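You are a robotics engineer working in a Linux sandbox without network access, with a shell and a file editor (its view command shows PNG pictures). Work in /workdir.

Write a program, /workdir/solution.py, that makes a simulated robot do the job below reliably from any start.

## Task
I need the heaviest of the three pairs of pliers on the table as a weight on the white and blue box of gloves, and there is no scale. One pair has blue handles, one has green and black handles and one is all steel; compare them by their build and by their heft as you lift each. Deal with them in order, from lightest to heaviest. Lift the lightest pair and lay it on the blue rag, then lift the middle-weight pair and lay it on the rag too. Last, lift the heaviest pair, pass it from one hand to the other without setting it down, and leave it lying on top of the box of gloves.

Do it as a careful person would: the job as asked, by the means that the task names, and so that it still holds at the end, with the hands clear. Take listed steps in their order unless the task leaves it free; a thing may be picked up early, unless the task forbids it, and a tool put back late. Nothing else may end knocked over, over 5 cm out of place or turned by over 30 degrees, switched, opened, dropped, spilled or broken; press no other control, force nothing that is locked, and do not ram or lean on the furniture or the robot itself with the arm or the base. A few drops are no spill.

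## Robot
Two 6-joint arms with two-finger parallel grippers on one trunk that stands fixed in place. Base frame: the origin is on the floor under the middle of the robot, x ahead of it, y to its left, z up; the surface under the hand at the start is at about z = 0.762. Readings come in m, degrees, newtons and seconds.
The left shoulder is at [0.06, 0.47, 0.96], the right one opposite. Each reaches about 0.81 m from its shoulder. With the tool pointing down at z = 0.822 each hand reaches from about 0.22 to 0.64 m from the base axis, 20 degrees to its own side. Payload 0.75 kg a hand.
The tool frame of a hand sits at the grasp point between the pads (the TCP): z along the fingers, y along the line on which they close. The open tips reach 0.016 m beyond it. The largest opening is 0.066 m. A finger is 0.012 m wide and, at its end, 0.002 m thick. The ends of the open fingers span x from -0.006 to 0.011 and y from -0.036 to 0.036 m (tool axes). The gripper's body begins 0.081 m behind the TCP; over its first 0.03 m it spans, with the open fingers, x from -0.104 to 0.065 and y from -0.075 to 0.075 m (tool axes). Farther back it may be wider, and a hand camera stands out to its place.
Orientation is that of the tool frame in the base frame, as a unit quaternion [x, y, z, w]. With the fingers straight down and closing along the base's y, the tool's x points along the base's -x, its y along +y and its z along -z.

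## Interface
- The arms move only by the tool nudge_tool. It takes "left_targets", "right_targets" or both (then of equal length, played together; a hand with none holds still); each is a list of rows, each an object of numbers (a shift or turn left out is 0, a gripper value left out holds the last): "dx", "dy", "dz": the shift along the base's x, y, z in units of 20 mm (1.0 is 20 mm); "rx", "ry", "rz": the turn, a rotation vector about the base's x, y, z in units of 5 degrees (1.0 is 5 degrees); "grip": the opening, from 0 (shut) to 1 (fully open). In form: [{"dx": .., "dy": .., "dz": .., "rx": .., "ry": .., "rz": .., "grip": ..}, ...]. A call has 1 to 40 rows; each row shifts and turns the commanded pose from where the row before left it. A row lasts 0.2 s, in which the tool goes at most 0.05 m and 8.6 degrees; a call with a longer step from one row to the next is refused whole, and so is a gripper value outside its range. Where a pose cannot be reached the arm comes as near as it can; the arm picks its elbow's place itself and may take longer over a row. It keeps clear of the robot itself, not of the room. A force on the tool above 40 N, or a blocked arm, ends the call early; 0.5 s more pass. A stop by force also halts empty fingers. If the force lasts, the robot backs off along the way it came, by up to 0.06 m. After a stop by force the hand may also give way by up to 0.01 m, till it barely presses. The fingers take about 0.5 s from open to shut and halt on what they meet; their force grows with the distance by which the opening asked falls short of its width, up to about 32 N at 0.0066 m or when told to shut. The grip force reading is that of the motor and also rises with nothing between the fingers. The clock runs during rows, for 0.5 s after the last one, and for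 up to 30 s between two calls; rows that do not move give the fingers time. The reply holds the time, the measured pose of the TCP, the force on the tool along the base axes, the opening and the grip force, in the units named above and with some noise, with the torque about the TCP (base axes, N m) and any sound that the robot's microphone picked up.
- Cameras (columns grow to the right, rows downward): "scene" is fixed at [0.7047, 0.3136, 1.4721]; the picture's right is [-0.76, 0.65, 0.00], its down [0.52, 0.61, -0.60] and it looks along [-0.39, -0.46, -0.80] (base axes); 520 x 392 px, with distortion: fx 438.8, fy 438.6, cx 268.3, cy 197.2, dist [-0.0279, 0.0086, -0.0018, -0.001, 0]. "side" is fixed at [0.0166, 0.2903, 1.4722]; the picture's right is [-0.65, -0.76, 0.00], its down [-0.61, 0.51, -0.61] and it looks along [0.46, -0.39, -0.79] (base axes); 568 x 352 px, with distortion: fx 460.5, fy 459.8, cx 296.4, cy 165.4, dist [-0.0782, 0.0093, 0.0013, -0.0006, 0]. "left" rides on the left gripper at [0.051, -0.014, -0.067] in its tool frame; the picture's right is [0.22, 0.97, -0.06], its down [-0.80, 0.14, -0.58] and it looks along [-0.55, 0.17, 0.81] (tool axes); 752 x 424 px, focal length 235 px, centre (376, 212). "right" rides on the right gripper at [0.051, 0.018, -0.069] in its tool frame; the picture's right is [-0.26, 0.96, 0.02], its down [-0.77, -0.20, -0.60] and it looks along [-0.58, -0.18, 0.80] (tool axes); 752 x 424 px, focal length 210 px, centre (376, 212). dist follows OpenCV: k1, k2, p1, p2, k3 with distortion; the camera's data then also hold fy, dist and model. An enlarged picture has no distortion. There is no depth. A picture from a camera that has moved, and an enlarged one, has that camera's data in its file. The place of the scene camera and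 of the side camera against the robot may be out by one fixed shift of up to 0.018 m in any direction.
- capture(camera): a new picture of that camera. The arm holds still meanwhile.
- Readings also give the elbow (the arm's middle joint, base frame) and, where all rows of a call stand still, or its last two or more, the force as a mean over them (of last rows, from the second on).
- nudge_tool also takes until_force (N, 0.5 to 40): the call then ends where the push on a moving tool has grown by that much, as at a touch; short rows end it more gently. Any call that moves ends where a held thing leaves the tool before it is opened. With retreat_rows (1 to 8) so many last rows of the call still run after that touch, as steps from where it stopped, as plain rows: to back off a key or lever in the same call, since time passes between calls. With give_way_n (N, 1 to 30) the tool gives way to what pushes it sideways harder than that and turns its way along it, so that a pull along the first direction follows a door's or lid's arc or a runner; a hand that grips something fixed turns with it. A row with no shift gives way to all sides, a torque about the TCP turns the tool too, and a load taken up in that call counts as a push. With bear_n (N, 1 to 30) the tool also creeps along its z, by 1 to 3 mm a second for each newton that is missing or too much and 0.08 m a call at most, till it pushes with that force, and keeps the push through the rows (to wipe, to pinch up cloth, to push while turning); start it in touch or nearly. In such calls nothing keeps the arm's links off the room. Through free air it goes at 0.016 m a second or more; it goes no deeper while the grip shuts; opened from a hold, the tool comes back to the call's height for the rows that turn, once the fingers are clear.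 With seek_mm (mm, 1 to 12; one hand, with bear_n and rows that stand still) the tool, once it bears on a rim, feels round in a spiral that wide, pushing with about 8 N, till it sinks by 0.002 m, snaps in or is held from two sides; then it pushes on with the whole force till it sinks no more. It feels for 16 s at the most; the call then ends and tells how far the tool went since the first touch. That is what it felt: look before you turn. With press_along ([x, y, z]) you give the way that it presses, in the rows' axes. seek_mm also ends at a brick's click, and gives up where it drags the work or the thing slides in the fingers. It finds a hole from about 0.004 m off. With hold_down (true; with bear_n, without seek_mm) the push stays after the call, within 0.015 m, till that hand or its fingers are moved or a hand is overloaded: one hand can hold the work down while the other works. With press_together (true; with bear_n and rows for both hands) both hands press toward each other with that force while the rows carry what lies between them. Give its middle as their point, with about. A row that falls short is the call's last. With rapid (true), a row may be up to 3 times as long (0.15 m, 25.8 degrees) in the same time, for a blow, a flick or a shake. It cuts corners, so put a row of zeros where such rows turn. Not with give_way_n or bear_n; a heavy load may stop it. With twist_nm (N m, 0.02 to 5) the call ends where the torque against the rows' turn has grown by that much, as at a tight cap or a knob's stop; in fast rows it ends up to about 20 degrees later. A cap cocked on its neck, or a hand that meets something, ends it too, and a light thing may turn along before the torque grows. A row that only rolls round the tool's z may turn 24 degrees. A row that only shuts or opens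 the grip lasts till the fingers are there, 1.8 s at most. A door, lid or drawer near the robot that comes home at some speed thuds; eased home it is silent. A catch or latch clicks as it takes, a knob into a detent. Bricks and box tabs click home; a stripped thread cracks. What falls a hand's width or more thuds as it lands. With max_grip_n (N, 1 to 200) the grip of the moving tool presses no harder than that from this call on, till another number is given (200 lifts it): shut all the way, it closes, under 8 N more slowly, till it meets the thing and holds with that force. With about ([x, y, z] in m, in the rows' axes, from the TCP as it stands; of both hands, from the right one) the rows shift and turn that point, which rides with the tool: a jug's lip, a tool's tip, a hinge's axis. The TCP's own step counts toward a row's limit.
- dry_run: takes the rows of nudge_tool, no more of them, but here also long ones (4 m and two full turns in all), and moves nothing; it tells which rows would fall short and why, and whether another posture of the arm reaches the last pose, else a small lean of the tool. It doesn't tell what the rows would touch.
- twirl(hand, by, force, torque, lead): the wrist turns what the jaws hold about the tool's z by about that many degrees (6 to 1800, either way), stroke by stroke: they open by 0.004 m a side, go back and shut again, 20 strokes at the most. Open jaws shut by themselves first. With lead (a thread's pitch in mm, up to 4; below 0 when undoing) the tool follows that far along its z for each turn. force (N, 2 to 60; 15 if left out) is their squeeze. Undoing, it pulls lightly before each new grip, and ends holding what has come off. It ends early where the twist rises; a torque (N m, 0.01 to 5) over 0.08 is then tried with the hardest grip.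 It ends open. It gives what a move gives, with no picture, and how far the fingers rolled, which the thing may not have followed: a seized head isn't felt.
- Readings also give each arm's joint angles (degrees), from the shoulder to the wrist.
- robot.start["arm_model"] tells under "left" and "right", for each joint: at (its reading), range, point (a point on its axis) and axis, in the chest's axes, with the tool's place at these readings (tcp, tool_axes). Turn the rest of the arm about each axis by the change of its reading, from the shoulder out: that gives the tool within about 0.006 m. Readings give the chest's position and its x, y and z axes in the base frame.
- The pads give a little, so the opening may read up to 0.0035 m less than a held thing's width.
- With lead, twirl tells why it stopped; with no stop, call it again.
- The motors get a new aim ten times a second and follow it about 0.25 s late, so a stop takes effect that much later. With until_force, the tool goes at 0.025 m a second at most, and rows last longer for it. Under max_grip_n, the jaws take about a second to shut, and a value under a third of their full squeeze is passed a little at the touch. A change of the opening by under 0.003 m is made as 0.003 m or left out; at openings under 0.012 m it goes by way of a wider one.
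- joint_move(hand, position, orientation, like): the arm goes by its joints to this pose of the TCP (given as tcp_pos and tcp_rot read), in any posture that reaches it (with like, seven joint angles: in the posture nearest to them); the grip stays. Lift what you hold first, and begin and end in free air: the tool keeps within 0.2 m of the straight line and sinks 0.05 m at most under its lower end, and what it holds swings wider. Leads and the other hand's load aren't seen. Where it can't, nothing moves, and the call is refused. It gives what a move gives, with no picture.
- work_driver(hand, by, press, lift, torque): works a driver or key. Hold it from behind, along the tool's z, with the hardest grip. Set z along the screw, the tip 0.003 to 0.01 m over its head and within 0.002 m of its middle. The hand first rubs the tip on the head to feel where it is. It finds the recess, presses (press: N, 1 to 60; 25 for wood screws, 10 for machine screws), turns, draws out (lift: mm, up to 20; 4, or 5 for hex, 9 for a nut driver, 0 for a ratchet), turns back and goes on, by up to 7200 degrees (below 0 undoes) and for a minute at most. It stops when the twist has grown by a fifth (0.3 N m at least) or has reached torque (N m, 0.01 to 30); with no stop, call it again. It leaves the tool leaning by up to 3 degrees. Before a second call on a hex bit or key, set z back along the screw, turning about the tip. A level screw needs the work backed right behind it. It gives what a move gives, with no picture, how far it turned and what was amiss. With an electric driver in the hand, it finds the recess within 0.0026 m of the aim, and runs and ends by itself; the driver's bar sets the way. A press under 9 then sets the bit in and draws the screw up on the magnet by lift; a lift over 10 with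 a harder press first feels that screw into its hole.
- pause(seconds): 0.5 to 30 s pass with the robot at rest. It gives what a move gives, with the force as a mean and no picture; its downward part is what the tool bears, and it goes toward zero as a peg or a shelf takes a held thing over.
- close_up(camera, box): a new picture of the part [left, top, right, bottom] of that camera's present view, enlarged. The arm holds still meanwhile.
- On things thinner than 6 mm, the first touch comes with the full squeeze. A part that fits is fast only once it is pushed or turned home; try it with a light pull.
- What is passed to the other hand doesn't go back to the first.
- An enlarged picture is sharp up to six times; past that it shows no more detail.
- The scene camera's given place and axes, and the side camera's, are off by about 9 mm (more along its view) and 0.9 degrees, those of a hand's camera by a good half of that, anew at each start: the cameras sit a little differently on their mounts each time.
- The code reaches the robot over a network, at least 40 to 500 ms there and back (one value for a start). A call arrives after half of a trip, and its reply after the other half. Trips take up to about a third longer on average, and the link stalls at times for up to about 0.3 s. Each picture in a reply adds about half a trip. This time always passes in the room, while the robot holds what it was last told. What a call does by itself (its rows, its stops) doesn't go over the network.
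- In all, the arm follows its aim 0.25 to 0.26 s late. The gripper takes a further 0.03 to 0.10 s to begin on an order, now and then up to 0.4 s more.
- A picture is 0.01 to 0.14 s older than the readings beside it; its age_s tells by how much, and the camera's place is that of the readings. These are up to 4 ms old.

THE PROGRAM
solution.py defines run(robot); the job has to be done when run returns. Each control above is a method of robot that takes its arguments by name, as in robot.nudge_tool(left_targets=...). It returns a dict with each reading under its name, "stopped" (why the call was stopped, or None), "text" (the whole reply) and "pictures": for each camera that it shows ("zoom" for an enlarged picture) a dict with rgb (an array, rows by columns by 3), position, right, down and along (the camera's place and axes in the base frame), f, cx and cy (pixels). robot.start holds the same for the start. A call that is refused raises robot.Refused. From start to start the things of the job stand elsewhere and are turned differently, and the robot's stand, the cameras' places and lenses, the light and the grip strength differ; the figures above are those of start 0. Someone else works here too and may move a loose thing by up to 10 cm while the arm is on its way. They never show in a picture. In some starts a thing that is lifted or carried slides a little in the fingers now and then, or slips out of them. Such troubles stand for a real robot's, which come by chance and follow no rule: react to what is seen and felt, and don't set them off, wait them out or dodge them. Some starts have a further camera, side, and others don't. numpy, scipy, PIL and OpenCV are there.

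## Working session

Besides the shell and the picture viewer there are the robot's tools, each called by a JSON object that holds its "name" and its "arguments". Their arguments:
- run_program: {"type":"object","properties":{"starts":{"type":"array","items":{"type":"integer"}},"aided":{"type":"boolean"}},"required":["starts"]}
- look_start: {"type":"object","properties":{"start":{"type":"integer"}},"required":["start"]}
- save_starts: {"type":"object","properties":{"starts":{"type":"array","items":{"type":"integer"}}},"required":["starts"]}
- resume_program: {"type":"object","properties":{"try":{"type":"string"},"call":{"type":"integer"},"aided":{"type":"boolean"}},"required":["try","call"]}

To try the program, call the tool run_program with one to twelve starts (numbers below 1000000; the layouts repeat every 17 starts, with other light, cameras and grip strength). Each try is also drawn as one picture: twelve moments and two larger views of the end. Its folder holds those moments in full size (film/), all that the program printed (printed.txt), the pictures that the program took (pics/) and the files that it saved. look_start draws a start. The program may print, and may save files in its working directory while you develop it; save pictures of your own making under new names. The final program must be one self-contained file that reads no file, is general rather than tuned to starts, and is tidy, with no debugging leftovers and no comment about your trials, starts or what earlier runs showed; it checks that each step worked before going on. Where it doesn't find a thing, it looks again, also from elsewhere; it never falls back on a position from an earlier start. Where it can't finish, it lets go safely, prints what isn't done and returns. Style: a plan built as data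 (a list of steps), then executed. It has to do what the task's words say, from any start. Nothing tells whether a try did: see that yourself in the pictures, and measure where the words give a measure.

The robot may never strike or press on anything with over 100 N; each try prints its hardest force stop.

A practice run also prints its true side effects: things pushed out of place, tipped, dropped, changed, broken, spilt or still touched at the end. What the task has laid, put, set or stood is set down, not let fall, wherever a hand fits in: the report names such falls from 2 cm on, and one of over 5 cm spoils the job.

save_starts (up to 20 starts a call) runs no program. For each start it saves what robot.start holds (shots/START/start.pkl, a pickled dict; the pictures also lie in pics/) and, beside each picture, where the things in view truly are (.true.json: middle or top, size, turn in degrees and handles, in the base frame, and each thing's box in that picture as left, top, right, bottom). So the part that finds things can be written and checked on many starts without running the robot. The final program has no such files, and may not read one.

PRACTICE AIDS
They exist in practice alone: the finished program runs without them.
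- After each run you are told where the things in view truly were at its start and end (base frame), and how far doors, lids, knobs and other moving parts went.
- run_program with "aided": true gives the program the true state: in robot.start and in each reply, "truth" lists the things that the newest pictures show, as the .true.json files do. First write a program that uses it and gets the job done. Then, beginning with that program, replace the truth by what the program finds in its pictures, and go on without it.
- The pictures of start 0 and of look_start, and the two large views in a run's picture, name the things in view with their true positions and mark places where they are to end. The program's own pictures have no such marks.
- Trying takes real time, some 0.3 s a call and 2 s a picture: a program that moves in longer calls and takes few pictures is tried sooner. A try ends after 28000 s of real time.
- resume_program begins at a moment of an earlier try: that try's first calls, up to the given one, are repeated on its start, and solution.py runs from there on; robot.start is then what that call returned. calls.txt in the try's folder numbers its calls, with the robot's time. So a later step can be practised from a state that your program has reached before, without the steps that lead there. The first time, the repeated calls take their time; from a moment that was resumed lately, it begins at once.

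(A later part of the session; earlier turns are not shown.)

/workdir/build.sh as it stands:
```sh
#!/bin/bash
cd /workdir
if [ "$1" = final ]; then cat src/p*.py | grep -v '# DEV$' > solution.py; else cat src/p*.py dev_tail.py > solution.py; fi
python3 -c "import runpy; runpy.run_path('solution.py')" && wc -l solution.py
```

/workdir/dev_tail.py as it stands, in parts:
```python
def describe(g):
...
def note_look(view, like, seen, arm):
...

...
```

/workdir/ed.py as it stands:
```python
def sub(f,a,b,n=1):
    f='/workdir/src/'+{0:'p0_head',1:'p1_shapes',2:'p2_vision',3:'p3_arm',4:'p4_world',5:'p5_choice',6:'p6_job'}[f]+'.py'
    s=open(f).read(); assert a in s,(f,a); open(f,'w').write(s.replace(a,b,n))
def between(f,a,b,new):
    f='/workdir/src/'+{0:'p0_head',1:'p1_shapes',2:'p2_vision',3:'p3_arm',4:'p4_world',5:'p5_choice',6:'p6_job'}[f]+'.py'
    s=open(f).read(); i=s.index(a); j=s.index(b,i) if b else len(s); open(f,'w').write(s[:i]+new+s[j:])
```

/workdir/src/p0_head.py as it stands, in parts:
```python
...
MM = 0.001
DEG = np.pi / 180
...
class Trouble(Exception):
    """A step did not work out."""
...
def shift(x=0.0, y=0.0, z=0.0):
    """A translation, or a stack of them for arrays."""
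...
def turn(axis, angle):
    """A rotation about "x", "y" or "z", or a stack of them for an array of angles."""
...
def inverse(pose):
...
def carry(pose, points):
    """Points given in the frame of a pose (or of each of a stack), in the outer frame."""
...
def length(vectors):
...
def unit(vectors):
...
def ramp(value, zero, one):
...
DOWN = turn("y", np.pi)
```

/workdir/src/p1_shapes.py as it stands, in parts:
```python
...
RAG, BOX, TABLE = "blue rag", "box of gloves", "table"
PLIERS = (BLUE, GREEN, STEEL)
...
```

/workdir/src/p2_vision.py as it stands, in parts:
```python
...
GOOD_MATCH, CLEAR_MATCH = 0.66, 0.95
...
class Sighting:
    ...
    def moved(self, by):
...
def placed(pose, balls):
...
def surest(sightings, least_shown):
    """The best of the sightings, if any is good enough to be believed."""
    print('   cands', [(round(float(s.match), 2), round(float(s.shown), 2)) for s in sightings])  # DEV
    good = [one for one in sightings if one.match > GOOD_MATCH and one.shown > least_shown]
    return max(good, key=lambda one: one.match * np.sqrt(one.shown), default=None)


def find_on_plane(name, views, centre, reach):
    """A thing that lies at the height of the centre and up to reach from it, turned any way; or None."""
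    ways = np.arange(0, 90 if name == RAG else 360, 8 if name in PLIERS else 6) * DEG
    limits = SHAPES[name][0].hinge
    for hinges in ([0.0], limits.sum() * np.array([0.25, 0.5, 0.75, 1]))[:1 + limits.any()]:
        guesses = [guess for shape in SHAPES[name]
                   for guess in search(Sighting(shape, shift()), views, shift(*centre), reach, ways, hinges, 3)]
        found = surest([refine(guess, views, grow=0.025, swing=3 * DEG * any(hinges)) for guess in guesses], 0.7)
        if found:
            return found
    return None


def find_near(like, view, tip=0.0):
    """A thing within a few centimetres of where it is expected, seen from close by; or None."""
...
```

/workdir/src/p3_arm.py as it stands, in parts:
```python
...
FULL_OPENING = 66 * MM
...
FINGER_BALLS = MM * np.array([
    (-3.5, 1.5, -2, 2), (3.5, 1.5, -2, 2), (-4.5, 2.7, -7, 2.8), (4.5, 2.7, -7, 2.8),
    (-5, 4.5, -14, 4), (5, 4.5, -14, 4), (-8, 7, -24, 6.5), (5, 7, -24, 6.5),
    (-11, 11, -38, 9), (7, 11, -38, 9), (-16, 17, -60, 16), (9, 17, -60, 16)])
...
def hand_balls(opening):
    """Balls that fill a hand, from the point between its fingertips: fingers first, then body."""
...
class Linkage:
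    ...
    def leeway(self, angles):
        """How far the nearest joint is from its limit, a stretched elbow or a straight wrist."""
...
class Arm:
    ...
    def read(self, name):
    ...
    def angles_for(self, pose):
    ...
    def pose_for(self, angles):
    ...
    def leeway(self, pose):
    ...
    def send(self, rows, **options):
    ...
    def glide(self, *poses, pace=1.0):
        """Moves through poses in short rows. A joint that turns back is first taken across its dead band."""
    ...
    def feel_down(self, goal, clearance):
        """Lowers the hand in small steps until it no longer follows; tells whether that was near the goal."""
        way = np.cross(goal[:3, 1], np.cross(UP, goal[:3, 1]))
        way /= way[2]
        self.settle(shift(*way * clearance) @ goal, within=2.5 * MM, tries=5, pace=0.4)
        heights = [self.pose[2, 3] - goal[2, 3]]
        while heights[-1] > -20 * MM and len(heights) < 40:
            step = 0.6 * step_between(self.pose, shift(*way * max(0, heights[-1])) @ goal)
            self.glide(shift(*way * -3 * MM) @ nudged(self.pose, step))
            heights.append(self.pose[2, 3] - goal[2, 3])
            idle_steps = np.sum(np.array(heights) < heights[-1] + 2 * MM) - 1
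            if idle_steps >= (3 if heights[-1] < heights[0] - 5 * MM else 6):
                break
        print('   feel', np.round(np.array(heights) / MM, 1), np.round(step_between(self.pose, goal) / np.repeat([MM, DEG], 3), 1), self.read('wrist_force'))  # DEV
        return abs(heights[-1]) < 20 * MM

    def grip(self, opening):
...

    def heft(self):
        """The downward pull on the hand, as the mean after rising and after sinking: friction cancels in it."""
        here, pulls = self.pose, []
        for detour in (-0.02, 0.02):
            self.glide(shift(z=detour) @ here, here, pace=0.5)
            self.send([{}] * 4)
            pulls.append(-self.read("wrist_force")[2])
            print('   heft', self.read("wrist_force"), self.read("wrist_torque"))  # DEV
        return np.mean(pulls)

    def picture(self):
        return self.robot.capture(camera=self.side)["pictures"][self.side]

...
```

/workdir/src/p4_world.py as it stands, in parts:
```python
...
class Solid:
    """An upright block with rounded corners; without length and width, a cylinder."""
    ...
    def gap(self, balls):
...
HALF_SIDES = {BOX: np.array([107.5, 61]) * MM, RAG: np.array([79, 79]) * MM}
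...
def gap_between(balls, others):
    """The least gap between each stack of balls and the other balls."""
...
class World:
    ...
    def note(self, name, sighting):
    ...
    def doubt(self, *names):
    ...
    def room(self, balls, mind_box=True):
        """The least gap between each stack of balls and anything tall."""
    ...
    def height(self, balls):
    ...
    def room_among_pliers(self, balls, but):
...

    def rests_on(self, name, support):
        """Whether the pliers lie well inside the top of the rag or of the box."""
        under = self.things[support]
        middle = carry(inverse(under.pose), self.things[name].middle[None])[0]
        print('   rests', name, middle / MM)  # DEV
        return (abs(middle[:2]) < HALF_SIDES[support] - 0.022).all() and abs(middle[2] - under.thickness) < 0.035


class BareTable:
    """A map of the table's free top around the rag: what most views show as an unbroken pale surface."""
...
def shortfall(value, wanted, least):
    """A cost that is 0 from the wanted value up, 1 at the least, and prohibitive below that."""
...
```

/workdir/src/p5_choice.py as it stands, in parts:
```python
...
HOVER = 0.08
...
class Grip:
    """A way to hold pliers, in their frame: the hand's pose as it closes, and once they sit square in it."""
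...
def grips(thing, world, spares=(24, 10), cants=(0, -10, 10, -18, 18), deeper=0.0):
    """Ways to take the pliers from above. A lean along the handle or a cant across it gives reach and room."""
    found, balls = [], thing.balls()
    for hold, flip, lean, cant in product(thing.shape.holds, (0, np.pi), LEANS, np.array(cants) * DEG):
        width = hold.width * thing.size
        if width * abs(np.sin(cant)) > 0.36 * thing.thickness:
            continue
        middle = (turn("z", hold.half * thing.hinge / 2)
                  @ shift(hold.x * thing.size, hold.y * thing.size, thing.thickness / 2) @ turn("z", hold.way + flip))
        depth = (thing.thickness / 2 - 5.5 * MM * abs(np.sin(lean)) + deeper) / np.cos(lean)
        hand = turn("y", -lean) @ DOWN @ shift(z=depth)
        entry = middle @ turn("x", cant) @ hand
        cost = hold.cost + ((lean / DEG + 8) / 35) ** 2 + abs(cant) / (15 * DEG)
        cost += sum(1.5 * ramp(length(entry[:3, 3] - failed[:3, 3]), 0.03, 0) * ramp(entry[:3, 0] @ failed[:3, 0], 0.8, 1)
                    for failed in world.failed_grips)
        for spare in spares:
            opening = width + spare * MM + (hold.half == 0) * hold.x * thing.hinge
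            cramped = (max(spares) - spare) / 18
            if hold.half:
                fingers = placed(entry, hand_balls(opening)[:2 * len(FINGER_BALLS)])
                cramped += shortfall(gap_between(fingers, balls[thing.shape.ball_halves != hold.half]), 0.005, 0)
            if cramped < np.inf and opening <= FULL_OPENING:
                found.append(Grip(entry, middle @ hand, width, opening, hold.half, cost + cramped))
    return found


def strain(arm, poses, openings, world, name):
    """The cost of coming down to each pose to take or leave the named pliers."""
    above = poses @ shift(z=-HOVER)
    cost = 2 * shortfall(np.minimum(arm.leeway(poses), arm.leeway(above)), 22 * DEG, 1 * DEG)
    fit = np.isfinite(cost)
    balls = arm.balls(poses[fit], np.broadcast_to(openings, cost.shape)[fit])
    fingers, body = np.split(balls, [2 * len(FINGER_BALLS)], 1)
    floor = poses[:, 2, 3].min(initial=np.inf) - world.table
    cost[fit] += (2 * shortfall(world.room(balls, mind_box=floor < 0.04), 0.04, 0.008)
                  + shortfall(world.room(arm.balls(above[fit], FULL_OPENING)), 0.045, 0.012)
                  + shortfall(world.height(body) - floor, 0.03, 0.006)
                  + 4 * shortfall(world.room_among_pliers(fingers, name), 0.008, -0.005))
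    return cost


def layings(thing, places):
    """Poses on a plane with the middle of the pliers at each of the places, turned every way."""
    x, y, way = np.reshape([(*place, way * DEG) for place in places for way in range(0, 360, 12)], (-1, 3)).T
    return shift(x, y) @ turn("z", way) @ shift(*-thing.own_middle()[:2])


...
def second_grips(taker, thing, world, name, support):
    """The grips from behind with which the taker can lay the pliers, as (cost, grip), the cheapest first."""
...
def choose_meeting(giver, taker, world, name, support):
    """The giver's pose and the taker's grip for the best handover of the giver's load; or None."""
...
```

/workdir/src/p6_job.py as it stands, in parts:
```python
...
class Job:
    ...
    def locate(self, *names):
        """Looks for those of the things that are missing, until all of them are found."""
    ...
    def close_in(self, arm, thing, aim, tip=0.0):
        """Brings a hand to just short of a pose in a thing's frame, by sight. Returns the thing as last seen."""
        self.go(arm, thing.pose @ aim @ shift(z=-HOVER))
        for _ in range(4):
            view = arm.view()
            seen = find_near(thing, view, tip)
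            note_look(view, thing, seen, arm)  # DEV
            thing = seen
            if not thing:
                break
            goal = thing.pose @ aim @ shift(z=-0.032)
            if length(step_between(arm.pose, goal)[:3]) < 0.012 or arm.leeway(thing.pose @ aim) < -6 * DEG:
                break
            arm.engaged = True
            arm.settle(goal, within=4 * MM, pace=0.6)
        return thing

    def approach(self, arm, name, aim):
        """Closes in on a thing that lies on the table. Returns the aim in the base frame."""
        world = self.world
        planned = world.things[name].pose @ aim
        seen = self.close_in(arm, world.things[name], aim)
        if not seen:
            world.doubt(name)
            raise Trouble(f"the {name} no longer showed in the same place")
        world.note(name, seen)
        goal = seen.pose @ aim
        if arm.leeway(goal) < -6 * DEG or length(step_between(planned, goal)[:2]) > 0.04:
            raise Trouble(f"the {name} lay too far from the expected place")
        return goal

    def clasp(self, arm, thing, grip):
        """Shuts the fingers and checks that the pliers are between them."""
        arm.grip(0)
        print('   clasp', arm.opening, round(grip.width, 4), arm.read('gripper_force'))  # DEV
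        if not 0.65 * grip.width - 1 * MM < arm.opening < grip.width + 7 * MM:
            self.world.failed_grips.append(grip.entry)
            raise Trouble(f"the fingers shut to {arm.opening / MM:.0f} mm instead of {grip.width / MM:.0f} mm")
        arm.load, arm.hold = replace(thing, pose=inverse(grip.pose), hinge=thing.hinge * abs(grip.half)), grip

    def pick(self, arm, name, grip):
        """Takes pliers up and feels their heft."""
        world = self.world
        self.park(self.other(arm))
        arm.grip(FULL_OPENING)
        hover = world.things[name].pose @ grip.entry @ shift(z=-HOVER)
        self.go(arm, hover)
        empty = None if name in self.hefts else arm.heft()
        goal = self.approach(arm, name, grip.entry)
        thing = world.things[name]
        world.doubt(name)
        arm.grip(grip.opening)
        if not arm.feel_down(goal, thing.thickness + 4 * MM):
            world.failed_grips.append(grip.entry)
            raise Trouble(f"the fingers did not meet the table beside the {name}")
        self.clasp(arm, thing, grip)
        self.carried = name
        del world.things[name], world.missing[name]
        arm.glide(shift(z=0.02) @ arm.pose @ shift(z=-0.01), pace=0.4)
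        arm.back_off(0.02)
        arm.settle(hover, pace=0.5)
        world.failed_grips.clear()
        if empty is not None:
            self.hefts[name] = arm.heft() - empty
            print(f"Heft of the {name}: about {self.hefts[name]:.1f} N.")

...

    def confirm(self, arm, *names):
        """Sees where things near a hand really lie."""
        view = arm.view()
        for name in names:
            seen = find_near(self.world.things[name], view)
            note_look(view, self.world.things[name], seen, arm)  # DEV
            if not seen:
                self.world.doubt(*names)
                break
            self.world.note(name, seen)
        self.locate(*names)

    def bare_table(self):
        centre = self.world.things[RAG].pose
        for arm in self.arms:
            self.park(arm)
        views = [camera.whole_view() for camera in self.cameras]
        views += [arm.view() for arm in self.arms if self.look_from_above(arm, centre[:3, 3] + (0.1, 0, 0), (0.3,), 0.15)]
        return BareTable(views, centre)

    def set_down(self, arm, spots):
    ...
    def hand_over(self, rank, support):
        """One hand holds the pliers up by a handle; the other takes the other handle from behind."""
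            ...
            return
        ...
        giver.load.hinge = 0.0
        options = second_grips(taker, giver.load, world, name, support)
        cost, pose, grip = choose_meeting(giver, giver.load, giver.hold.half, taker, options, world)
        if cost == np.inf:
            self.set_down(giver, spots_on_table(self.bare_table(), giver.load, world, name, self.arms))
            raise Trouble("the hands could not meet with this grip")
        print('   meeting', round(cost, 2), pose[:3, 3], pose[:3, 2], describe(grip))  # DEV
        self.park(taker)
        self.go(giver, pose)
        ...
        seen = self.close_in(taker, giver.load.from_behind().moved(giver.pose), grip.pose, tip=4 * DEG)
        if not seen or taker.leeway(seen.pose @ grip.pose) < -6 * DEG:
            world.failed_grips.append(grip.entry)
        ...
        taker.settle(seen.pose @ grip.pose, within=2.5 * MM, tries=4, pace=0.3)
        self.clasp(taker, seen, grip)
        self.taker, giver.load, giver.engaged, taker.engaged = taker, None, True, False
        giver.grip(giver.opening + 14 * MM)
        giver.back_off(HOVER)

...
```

View /workdir/v/m.png

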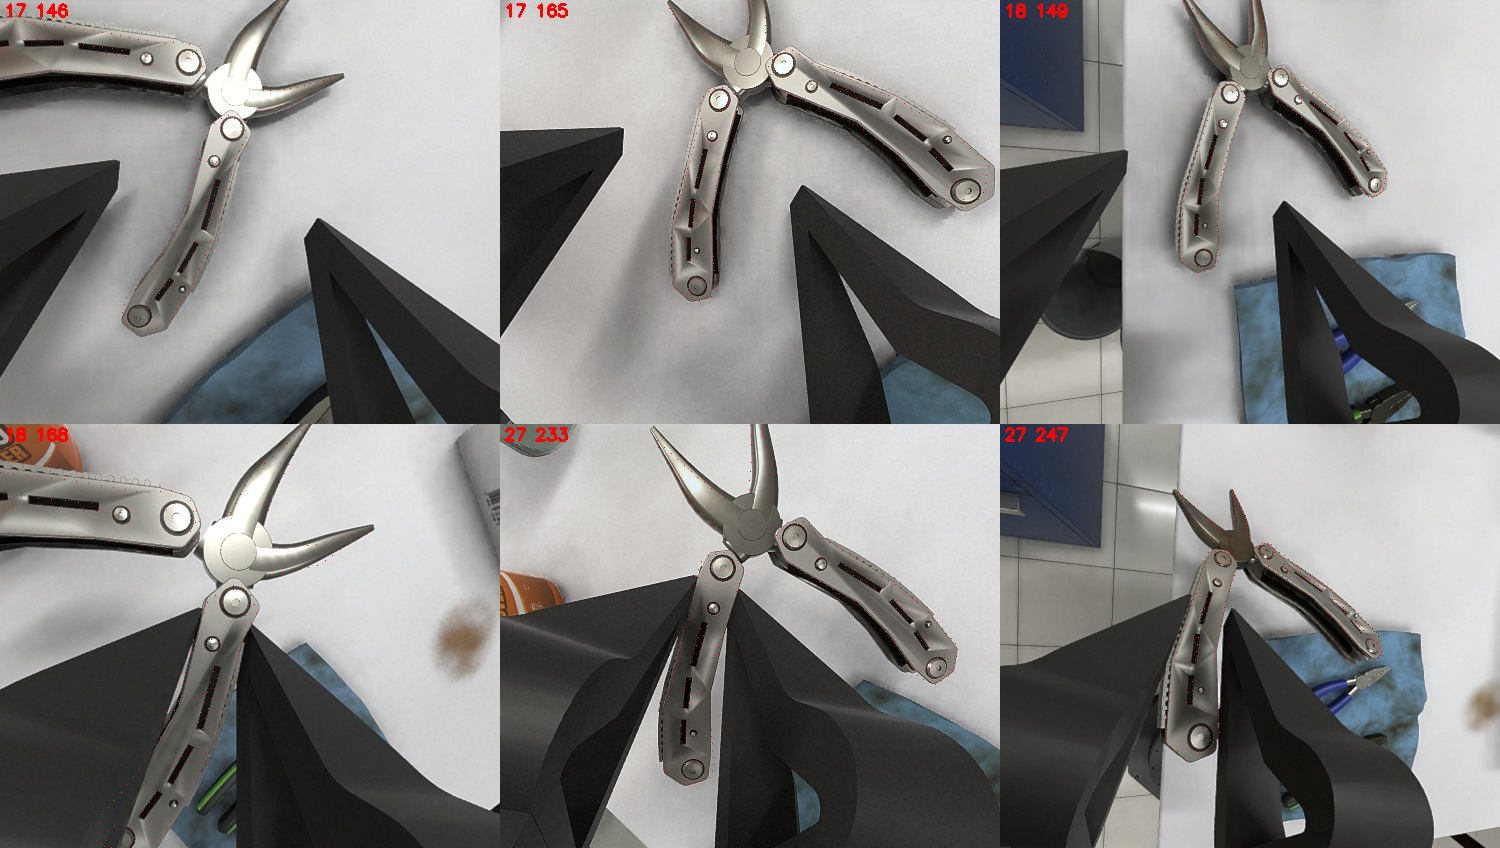

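```bash
cd /workdir && python3 - <<'E'
from ed import *
# handover call
sub(6,'''        options = second_grips(taker, giver.load, world, name, support)
        cost, pose, grip = choose_meeting(giver, giver.load, giver.hold.half, taker, options, world)
        if cost == np.inf:
''','''        choice = choose_meeting(giver, taker, world, name, support)
        if not choice:
''')
sub(6,'''        print('   meeting', round(cost, 2), pose[:3, 3], pose[:3, 2], describe(grip))  # DEV
''','''        pose, grip = choice
''')
sub(6,"taker.leeway(seen.pose @ grip.pose) < -6 * DEG","taker.leeway(seen.pose @ grip.pose) < 0")
sub(6,"or arm.leeway(thing.pose @ aim) < -6 * DEG","or arm.leeway(thing.pose @ aim) < 0")
between(6,'    def approach(','    def clasp(','''    def register(self, arm, name, seen):
        """Notes a thing that a hand has seen. A small shift of it is put down to the arm's readings."""
        offset = self.world.things[name].middle - seen.middle
        unmoved = length(offset[:2]) < 0.025
        offset[:2] *= unmoved
        arm.error[:3] += offset
        self.world.note(name, seen.moved(shift(*offset)))
        print('   error', arm.side, arm.error[:3] / MM)  # DEV
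        return unmoved

    def approach(self, arm, name, aim):
        """Closes in on a thing that lies on the table. Returns the aim in the base frame."""
        world = self.world
        seen = self.close_in(arm, world.things[name], aim)
        if not seen:
            world.doubt(name)
        if not seen or not self.register(arm, name, seen):
            raise Trouble(f"the {name} no longer lay in the same place")
        goal = world.things[name].pose @ aim
        if arm.leeway(goal) < 0:
            raise Trouble(f"the {name} lay just beyond the reach of the {arm.side} hand")
        return goal

''')
sub(6,'''        if not 0.65 * grip.width - 1 * MM < arm.opening < grip.width + 7 * MM:
            self.world.failed_grips.append(grip.entry)
''','''        if not 0.65 * grip.width - 1 * MM < arm.opening < grip.width + 7 * MM:
''')
sub(6,'''        world.doubt(name)
        arm.grip(grip.opening)
        if not arm.feel_down(goal, thing.thickness + 4 * MM):
            world.failed_grips.append(grip.entry)
''','''        world.doubt(name)
        world.tried_grips.append(grip.entry)
        arm.grip(grip.opening)
        if not arm.feel_down(goal, thing.thickness + 4 * MM):
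''')
sub(6,"world.failed_grips.clear()","world.tried_grips.clear()")
sub(6,'''        if not seen or taker.leeway(seen.pose @ grip.pose) < 0:
            world.failed_grips.append(grip.entry)
''','''        world.tried_grips.append(grip.entry)
        if not seen or taker.leeway(seen.pose @ grip.pose) < 0:
''')
sub(6,'''        self.clasp(taker, seen, grip)
''','''        self.clasp(taker, seen, grip)
        world.tried_grips.clear()
''')
sub(4,"failed_grips","tried_grips")
between(6,'    def confirm(','    def bare_table(','''    def confirm(self, arm, name, support=None):
        """Sees where pliers that a hand has just left really lie."""
        world, picture = self.world, arm.picture()
        for thing in filter(None, (support, name)):
            view = arm.view(picture)
            seen = find_near(world.things[thing], view)
            note_look(view, world.things[thing], seen, arm)  # DEV
            if not seen:
                world.doubt(thing, name)
                break
            if thing == support:
                self.register(arm, support, seen)
            else:
                world.note(name, seen)
        self.locate(name, support)

''')
# grips: lost depth of a cant, rag's edge, reach margin
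between(5,'        depth = (thing.thickness','def strain','''        depth = (thing.thickness / 2 - 5.5 * MM * abs(np.sin(lean)) + deeper) / np.cos(lean)
        for spare in spares:
            opening = width + spare * MM + (hold.half == 0) * hold.x * thing.hinge
            lost_depth = opening / 2 * abs(np.sin(cant))
            hand = turn("y", -lean) @ DOWN @ shift(z=depth - lost_depth / np.cos(lean))
            entry = middle @ turn("x", cant) @ hand
            cost = hold.cost + ((lean / DEG + 8) / 35) ** 2 + lost_depth / (3 * MM) + (max(spares) - spare) / 18
            for tried in world.tried_grips:
                cost += 3 * ramp(length(entry[:3, 3] - tried[:3, 3]), 0.02, 0)
            if hold.half:
                fingers = placed(entry, hand_balls(opening)[:2 * len(FINGER_BALLS)])
                cost += shortfall(gap_between(fingers, balls[thing.shape.ball_halves != hold.half]), 0.005, 0)
            if cost < np.inf and opening <= FULL_OPENING:
                found.append(Grip(entry, middle @ hand, width, opening, hold.half, cost))
    return found


''')
between(5,'def strain','def layings','''def strain(arm, poses, openings, world, name):
    """The cost of coming down to each pose to take or leave the named pliers."""
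    cost = 2 * shortfall(np.minimum(arm.leeway(poses), arm.leeway(poses @ shift(z=-HOVER))), 22 * DEG, 1 * DEG)
    fit = np.isfinite(cost)
    poses, farther = poses[fit], poses[fit]
    farther[:, :2, 3] += 0.02 * unit(poses[:, :2, 3] - arm.linkage.shoulder[:2])
    balls = arm.balls(poses, np.broadcast_to(openings, cost.shape)[fit])
    fingers, body = np.split(balls, [2 * len(FINGER_BALLS)], 1)
    floor = poses[:, 2, 3].min(initial=np.inf) - world.table
    cost[fit] += (2 * ramp(arm.leeway(farther), 0, -15 * DEG)
                  + 2 * shortfall(world.room(balls, mind_box=floor < 0.04), 0.04, 0.008)
                  + shortfall(world.room(arm.balls(poses @ shift(z=-HOVER), FULL_OPENING)), 0.045, 0.012)
                  + shortfall(world.height(body) - floor, 0.03, 0.006)
                  + 4 * shortfall(world.room_among_pliers(fingers, name), 0.008, -0.005)
                  + 7 * ramp(world.room_beside_rag(fingers, poses), 0.012, -0.002) ** 2)
    return cost


''')
sub(4,'''    def rests_on(''','''    def room_beside_rag(self, balls, poses):
        """The gap between the rag's edge and each stack of balls, where its pose is off the rag."""
        rag = self.things[RAG]
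        half = HALF_SIDES[RAG] * rag.size
        on_rag = (abs(carry(inverse(rag.pose), poses[:, :3, 3])[:, :2]) < half).all(1)
        return np.where(on_rag, np.inf, Solid(rag.pose, half, top=2 * rag.thickness).gap(balls))

    def rests_on(''')
# ease the pressure after touching down
sub(3,'''        return abs(heights[-1]) < 20 * MM
''','''        self.send([{"dz": (min(idle_steps, 3) + 1) * 3 * MM / 0.02}])
        self.lead[:] = 0
        return abs(heights[-1]) < 20 * MM
''')
between(3,'    def heft(','    def picture(','''    def heft(self):
        """The downward pull on the hand, as the mean after rising and after sinking: friction cancels in it."""
        rise, pulls = np.array([0, -1.6, -1.6, 0, 0, 0]) * DEG, []
        for stroke in (rise, -rise, rise, -rise):
            self.glide(self.pose_for(self.angles_for(self.pose) + stroke), pace=0.25)
            pulls.append(-self.read("wrist_force")[2])
            print('   heft', self.read("wrist_force"), self.read("tcp_pos"))  # DEV
        return np.mean(pulls)

''')
# choose the best sighting first, then judge it
between(2,'    good = [one for one in sightings','def find_on_plane','''    best = max(sightings, key=lambda one: one.match * np.sqrt(one.shown), default=None)
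    return best if best and best.match > GOOD_MATCH and best.shown > least_shown else None


''')
sub(6,'''        return BareTable(views, centre)
''','''        np.save('bare.npy', BareTable(views, centre).margins)  # DEV
        return BareTable(views, centre)
''')
E
grep -n "failed_grips" src/*; python3 t7.py | cut -c1-100; ./build.sh
```

```text
0 2.51 ('left', 'at 18,18 lean -30 cant 0 half 1 spare 24 camx -0.6') ["1.79 (array([0.46, 0.03, 0.9
1 3.54 ('left', 'at 19,-20 lean -37 cant 0 half -1 spare 24 camx -0.6') ["1.77 (array([ 0.39, -0.  ,
2 3.17 ('left', 'at 24,-24 lean -22 cant 0 half -1 spare 24 camx 0.7') ["2.56 (array([0.39, 0.04, 1.
3 3.45 ('left', 'at 23,24 lean -37 cant 0 half 1 spare 24 camx -0.6') ["1.62 (array([ 0.47, -0.  ,  
4 3.36 ('left', 'at 24,-24 lean -30 cant 0 half -1 spare 24 camx 0.7') ["2.49 (array([ 0.37, -0.  , 
5 2.24 ('left', 'at 18,18 lean -22 cant 0 half 1 spare 24 camx -0.7') ["1.81 (array([0.36, 0.06, 0.9
6 2.59 ('left', 'at 20,-20 lean -30 cant 0 half -1 spare 24 camx -0.7') ["1.85 (array([ 0.44, -0.  ,
7 7.44 ('left', 'at 26,26 lean 12 cant 18 half 1 spare 24 camx 0.7') ["1.43 (array([0.45, 0.04, 0.98
8 4.37 ('left', 'at 30,30 lean -37 cant 0 half 1 spare 24 camx -0.6') ["1.39 (array([0.42, 0.07, 0.9
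9 2.91 ('left', 'at 17,18 lean -37 cant 0 half 1 spare 24 camx -0.6') ["1.83 (array([0.43, 0.04, 0.9
10 inf None [] 0.6 6.2
11 3.04 ('left', 'at 24,24 lean -30 cant 0 half 1 spare 24 camx -0.6') ["1.61 (array([0.44, 0.01, 0.
12 6.0 ('left', 'at 26,26 lean -30 cant 18 half 1 spare 24 camx -0.6') ["1.69 (array([0.49, 0.02, 1.
13 4.96 ('left', 'at 24,-24 lean -22 cant 0 half -1 spare 24 camx 0.7') ["4.21 (array([0.3 , 0.1 , 0
14 3.79 ('left', 'at 22,22 lean 22 cant 0 half 1 spare 24 camx -0.7') ["2.41 (array([0.45, 0.03, 0.9
15 3.19 ('left', 'at 20,-21 lean 22 cant 0 half -1 spare 24 camx 0.7') ["1.9 (array([0.41, 0.02, 0.9
16 2.88 ('left', 'at 20,20 lean 0 cant 0 half 1 spare 24 camx -0.7') ["2.4 (array([0.36, 0.07, 0.96]
1861 solution.py
```

```bash
cd /workdir && python3 - <<'E'
from ed import *
sub(6,'''        self.world.note(name, seen.moved(shift(*offset)))
''','''        self.world.note(name, seen.moved(shift(*offset)))
        if name == RAG and not unmoved:
            self.world.doubt(*PLIERS)
''')
E
./build.sh; nproc
```

```text
1863 solution.py
2
```

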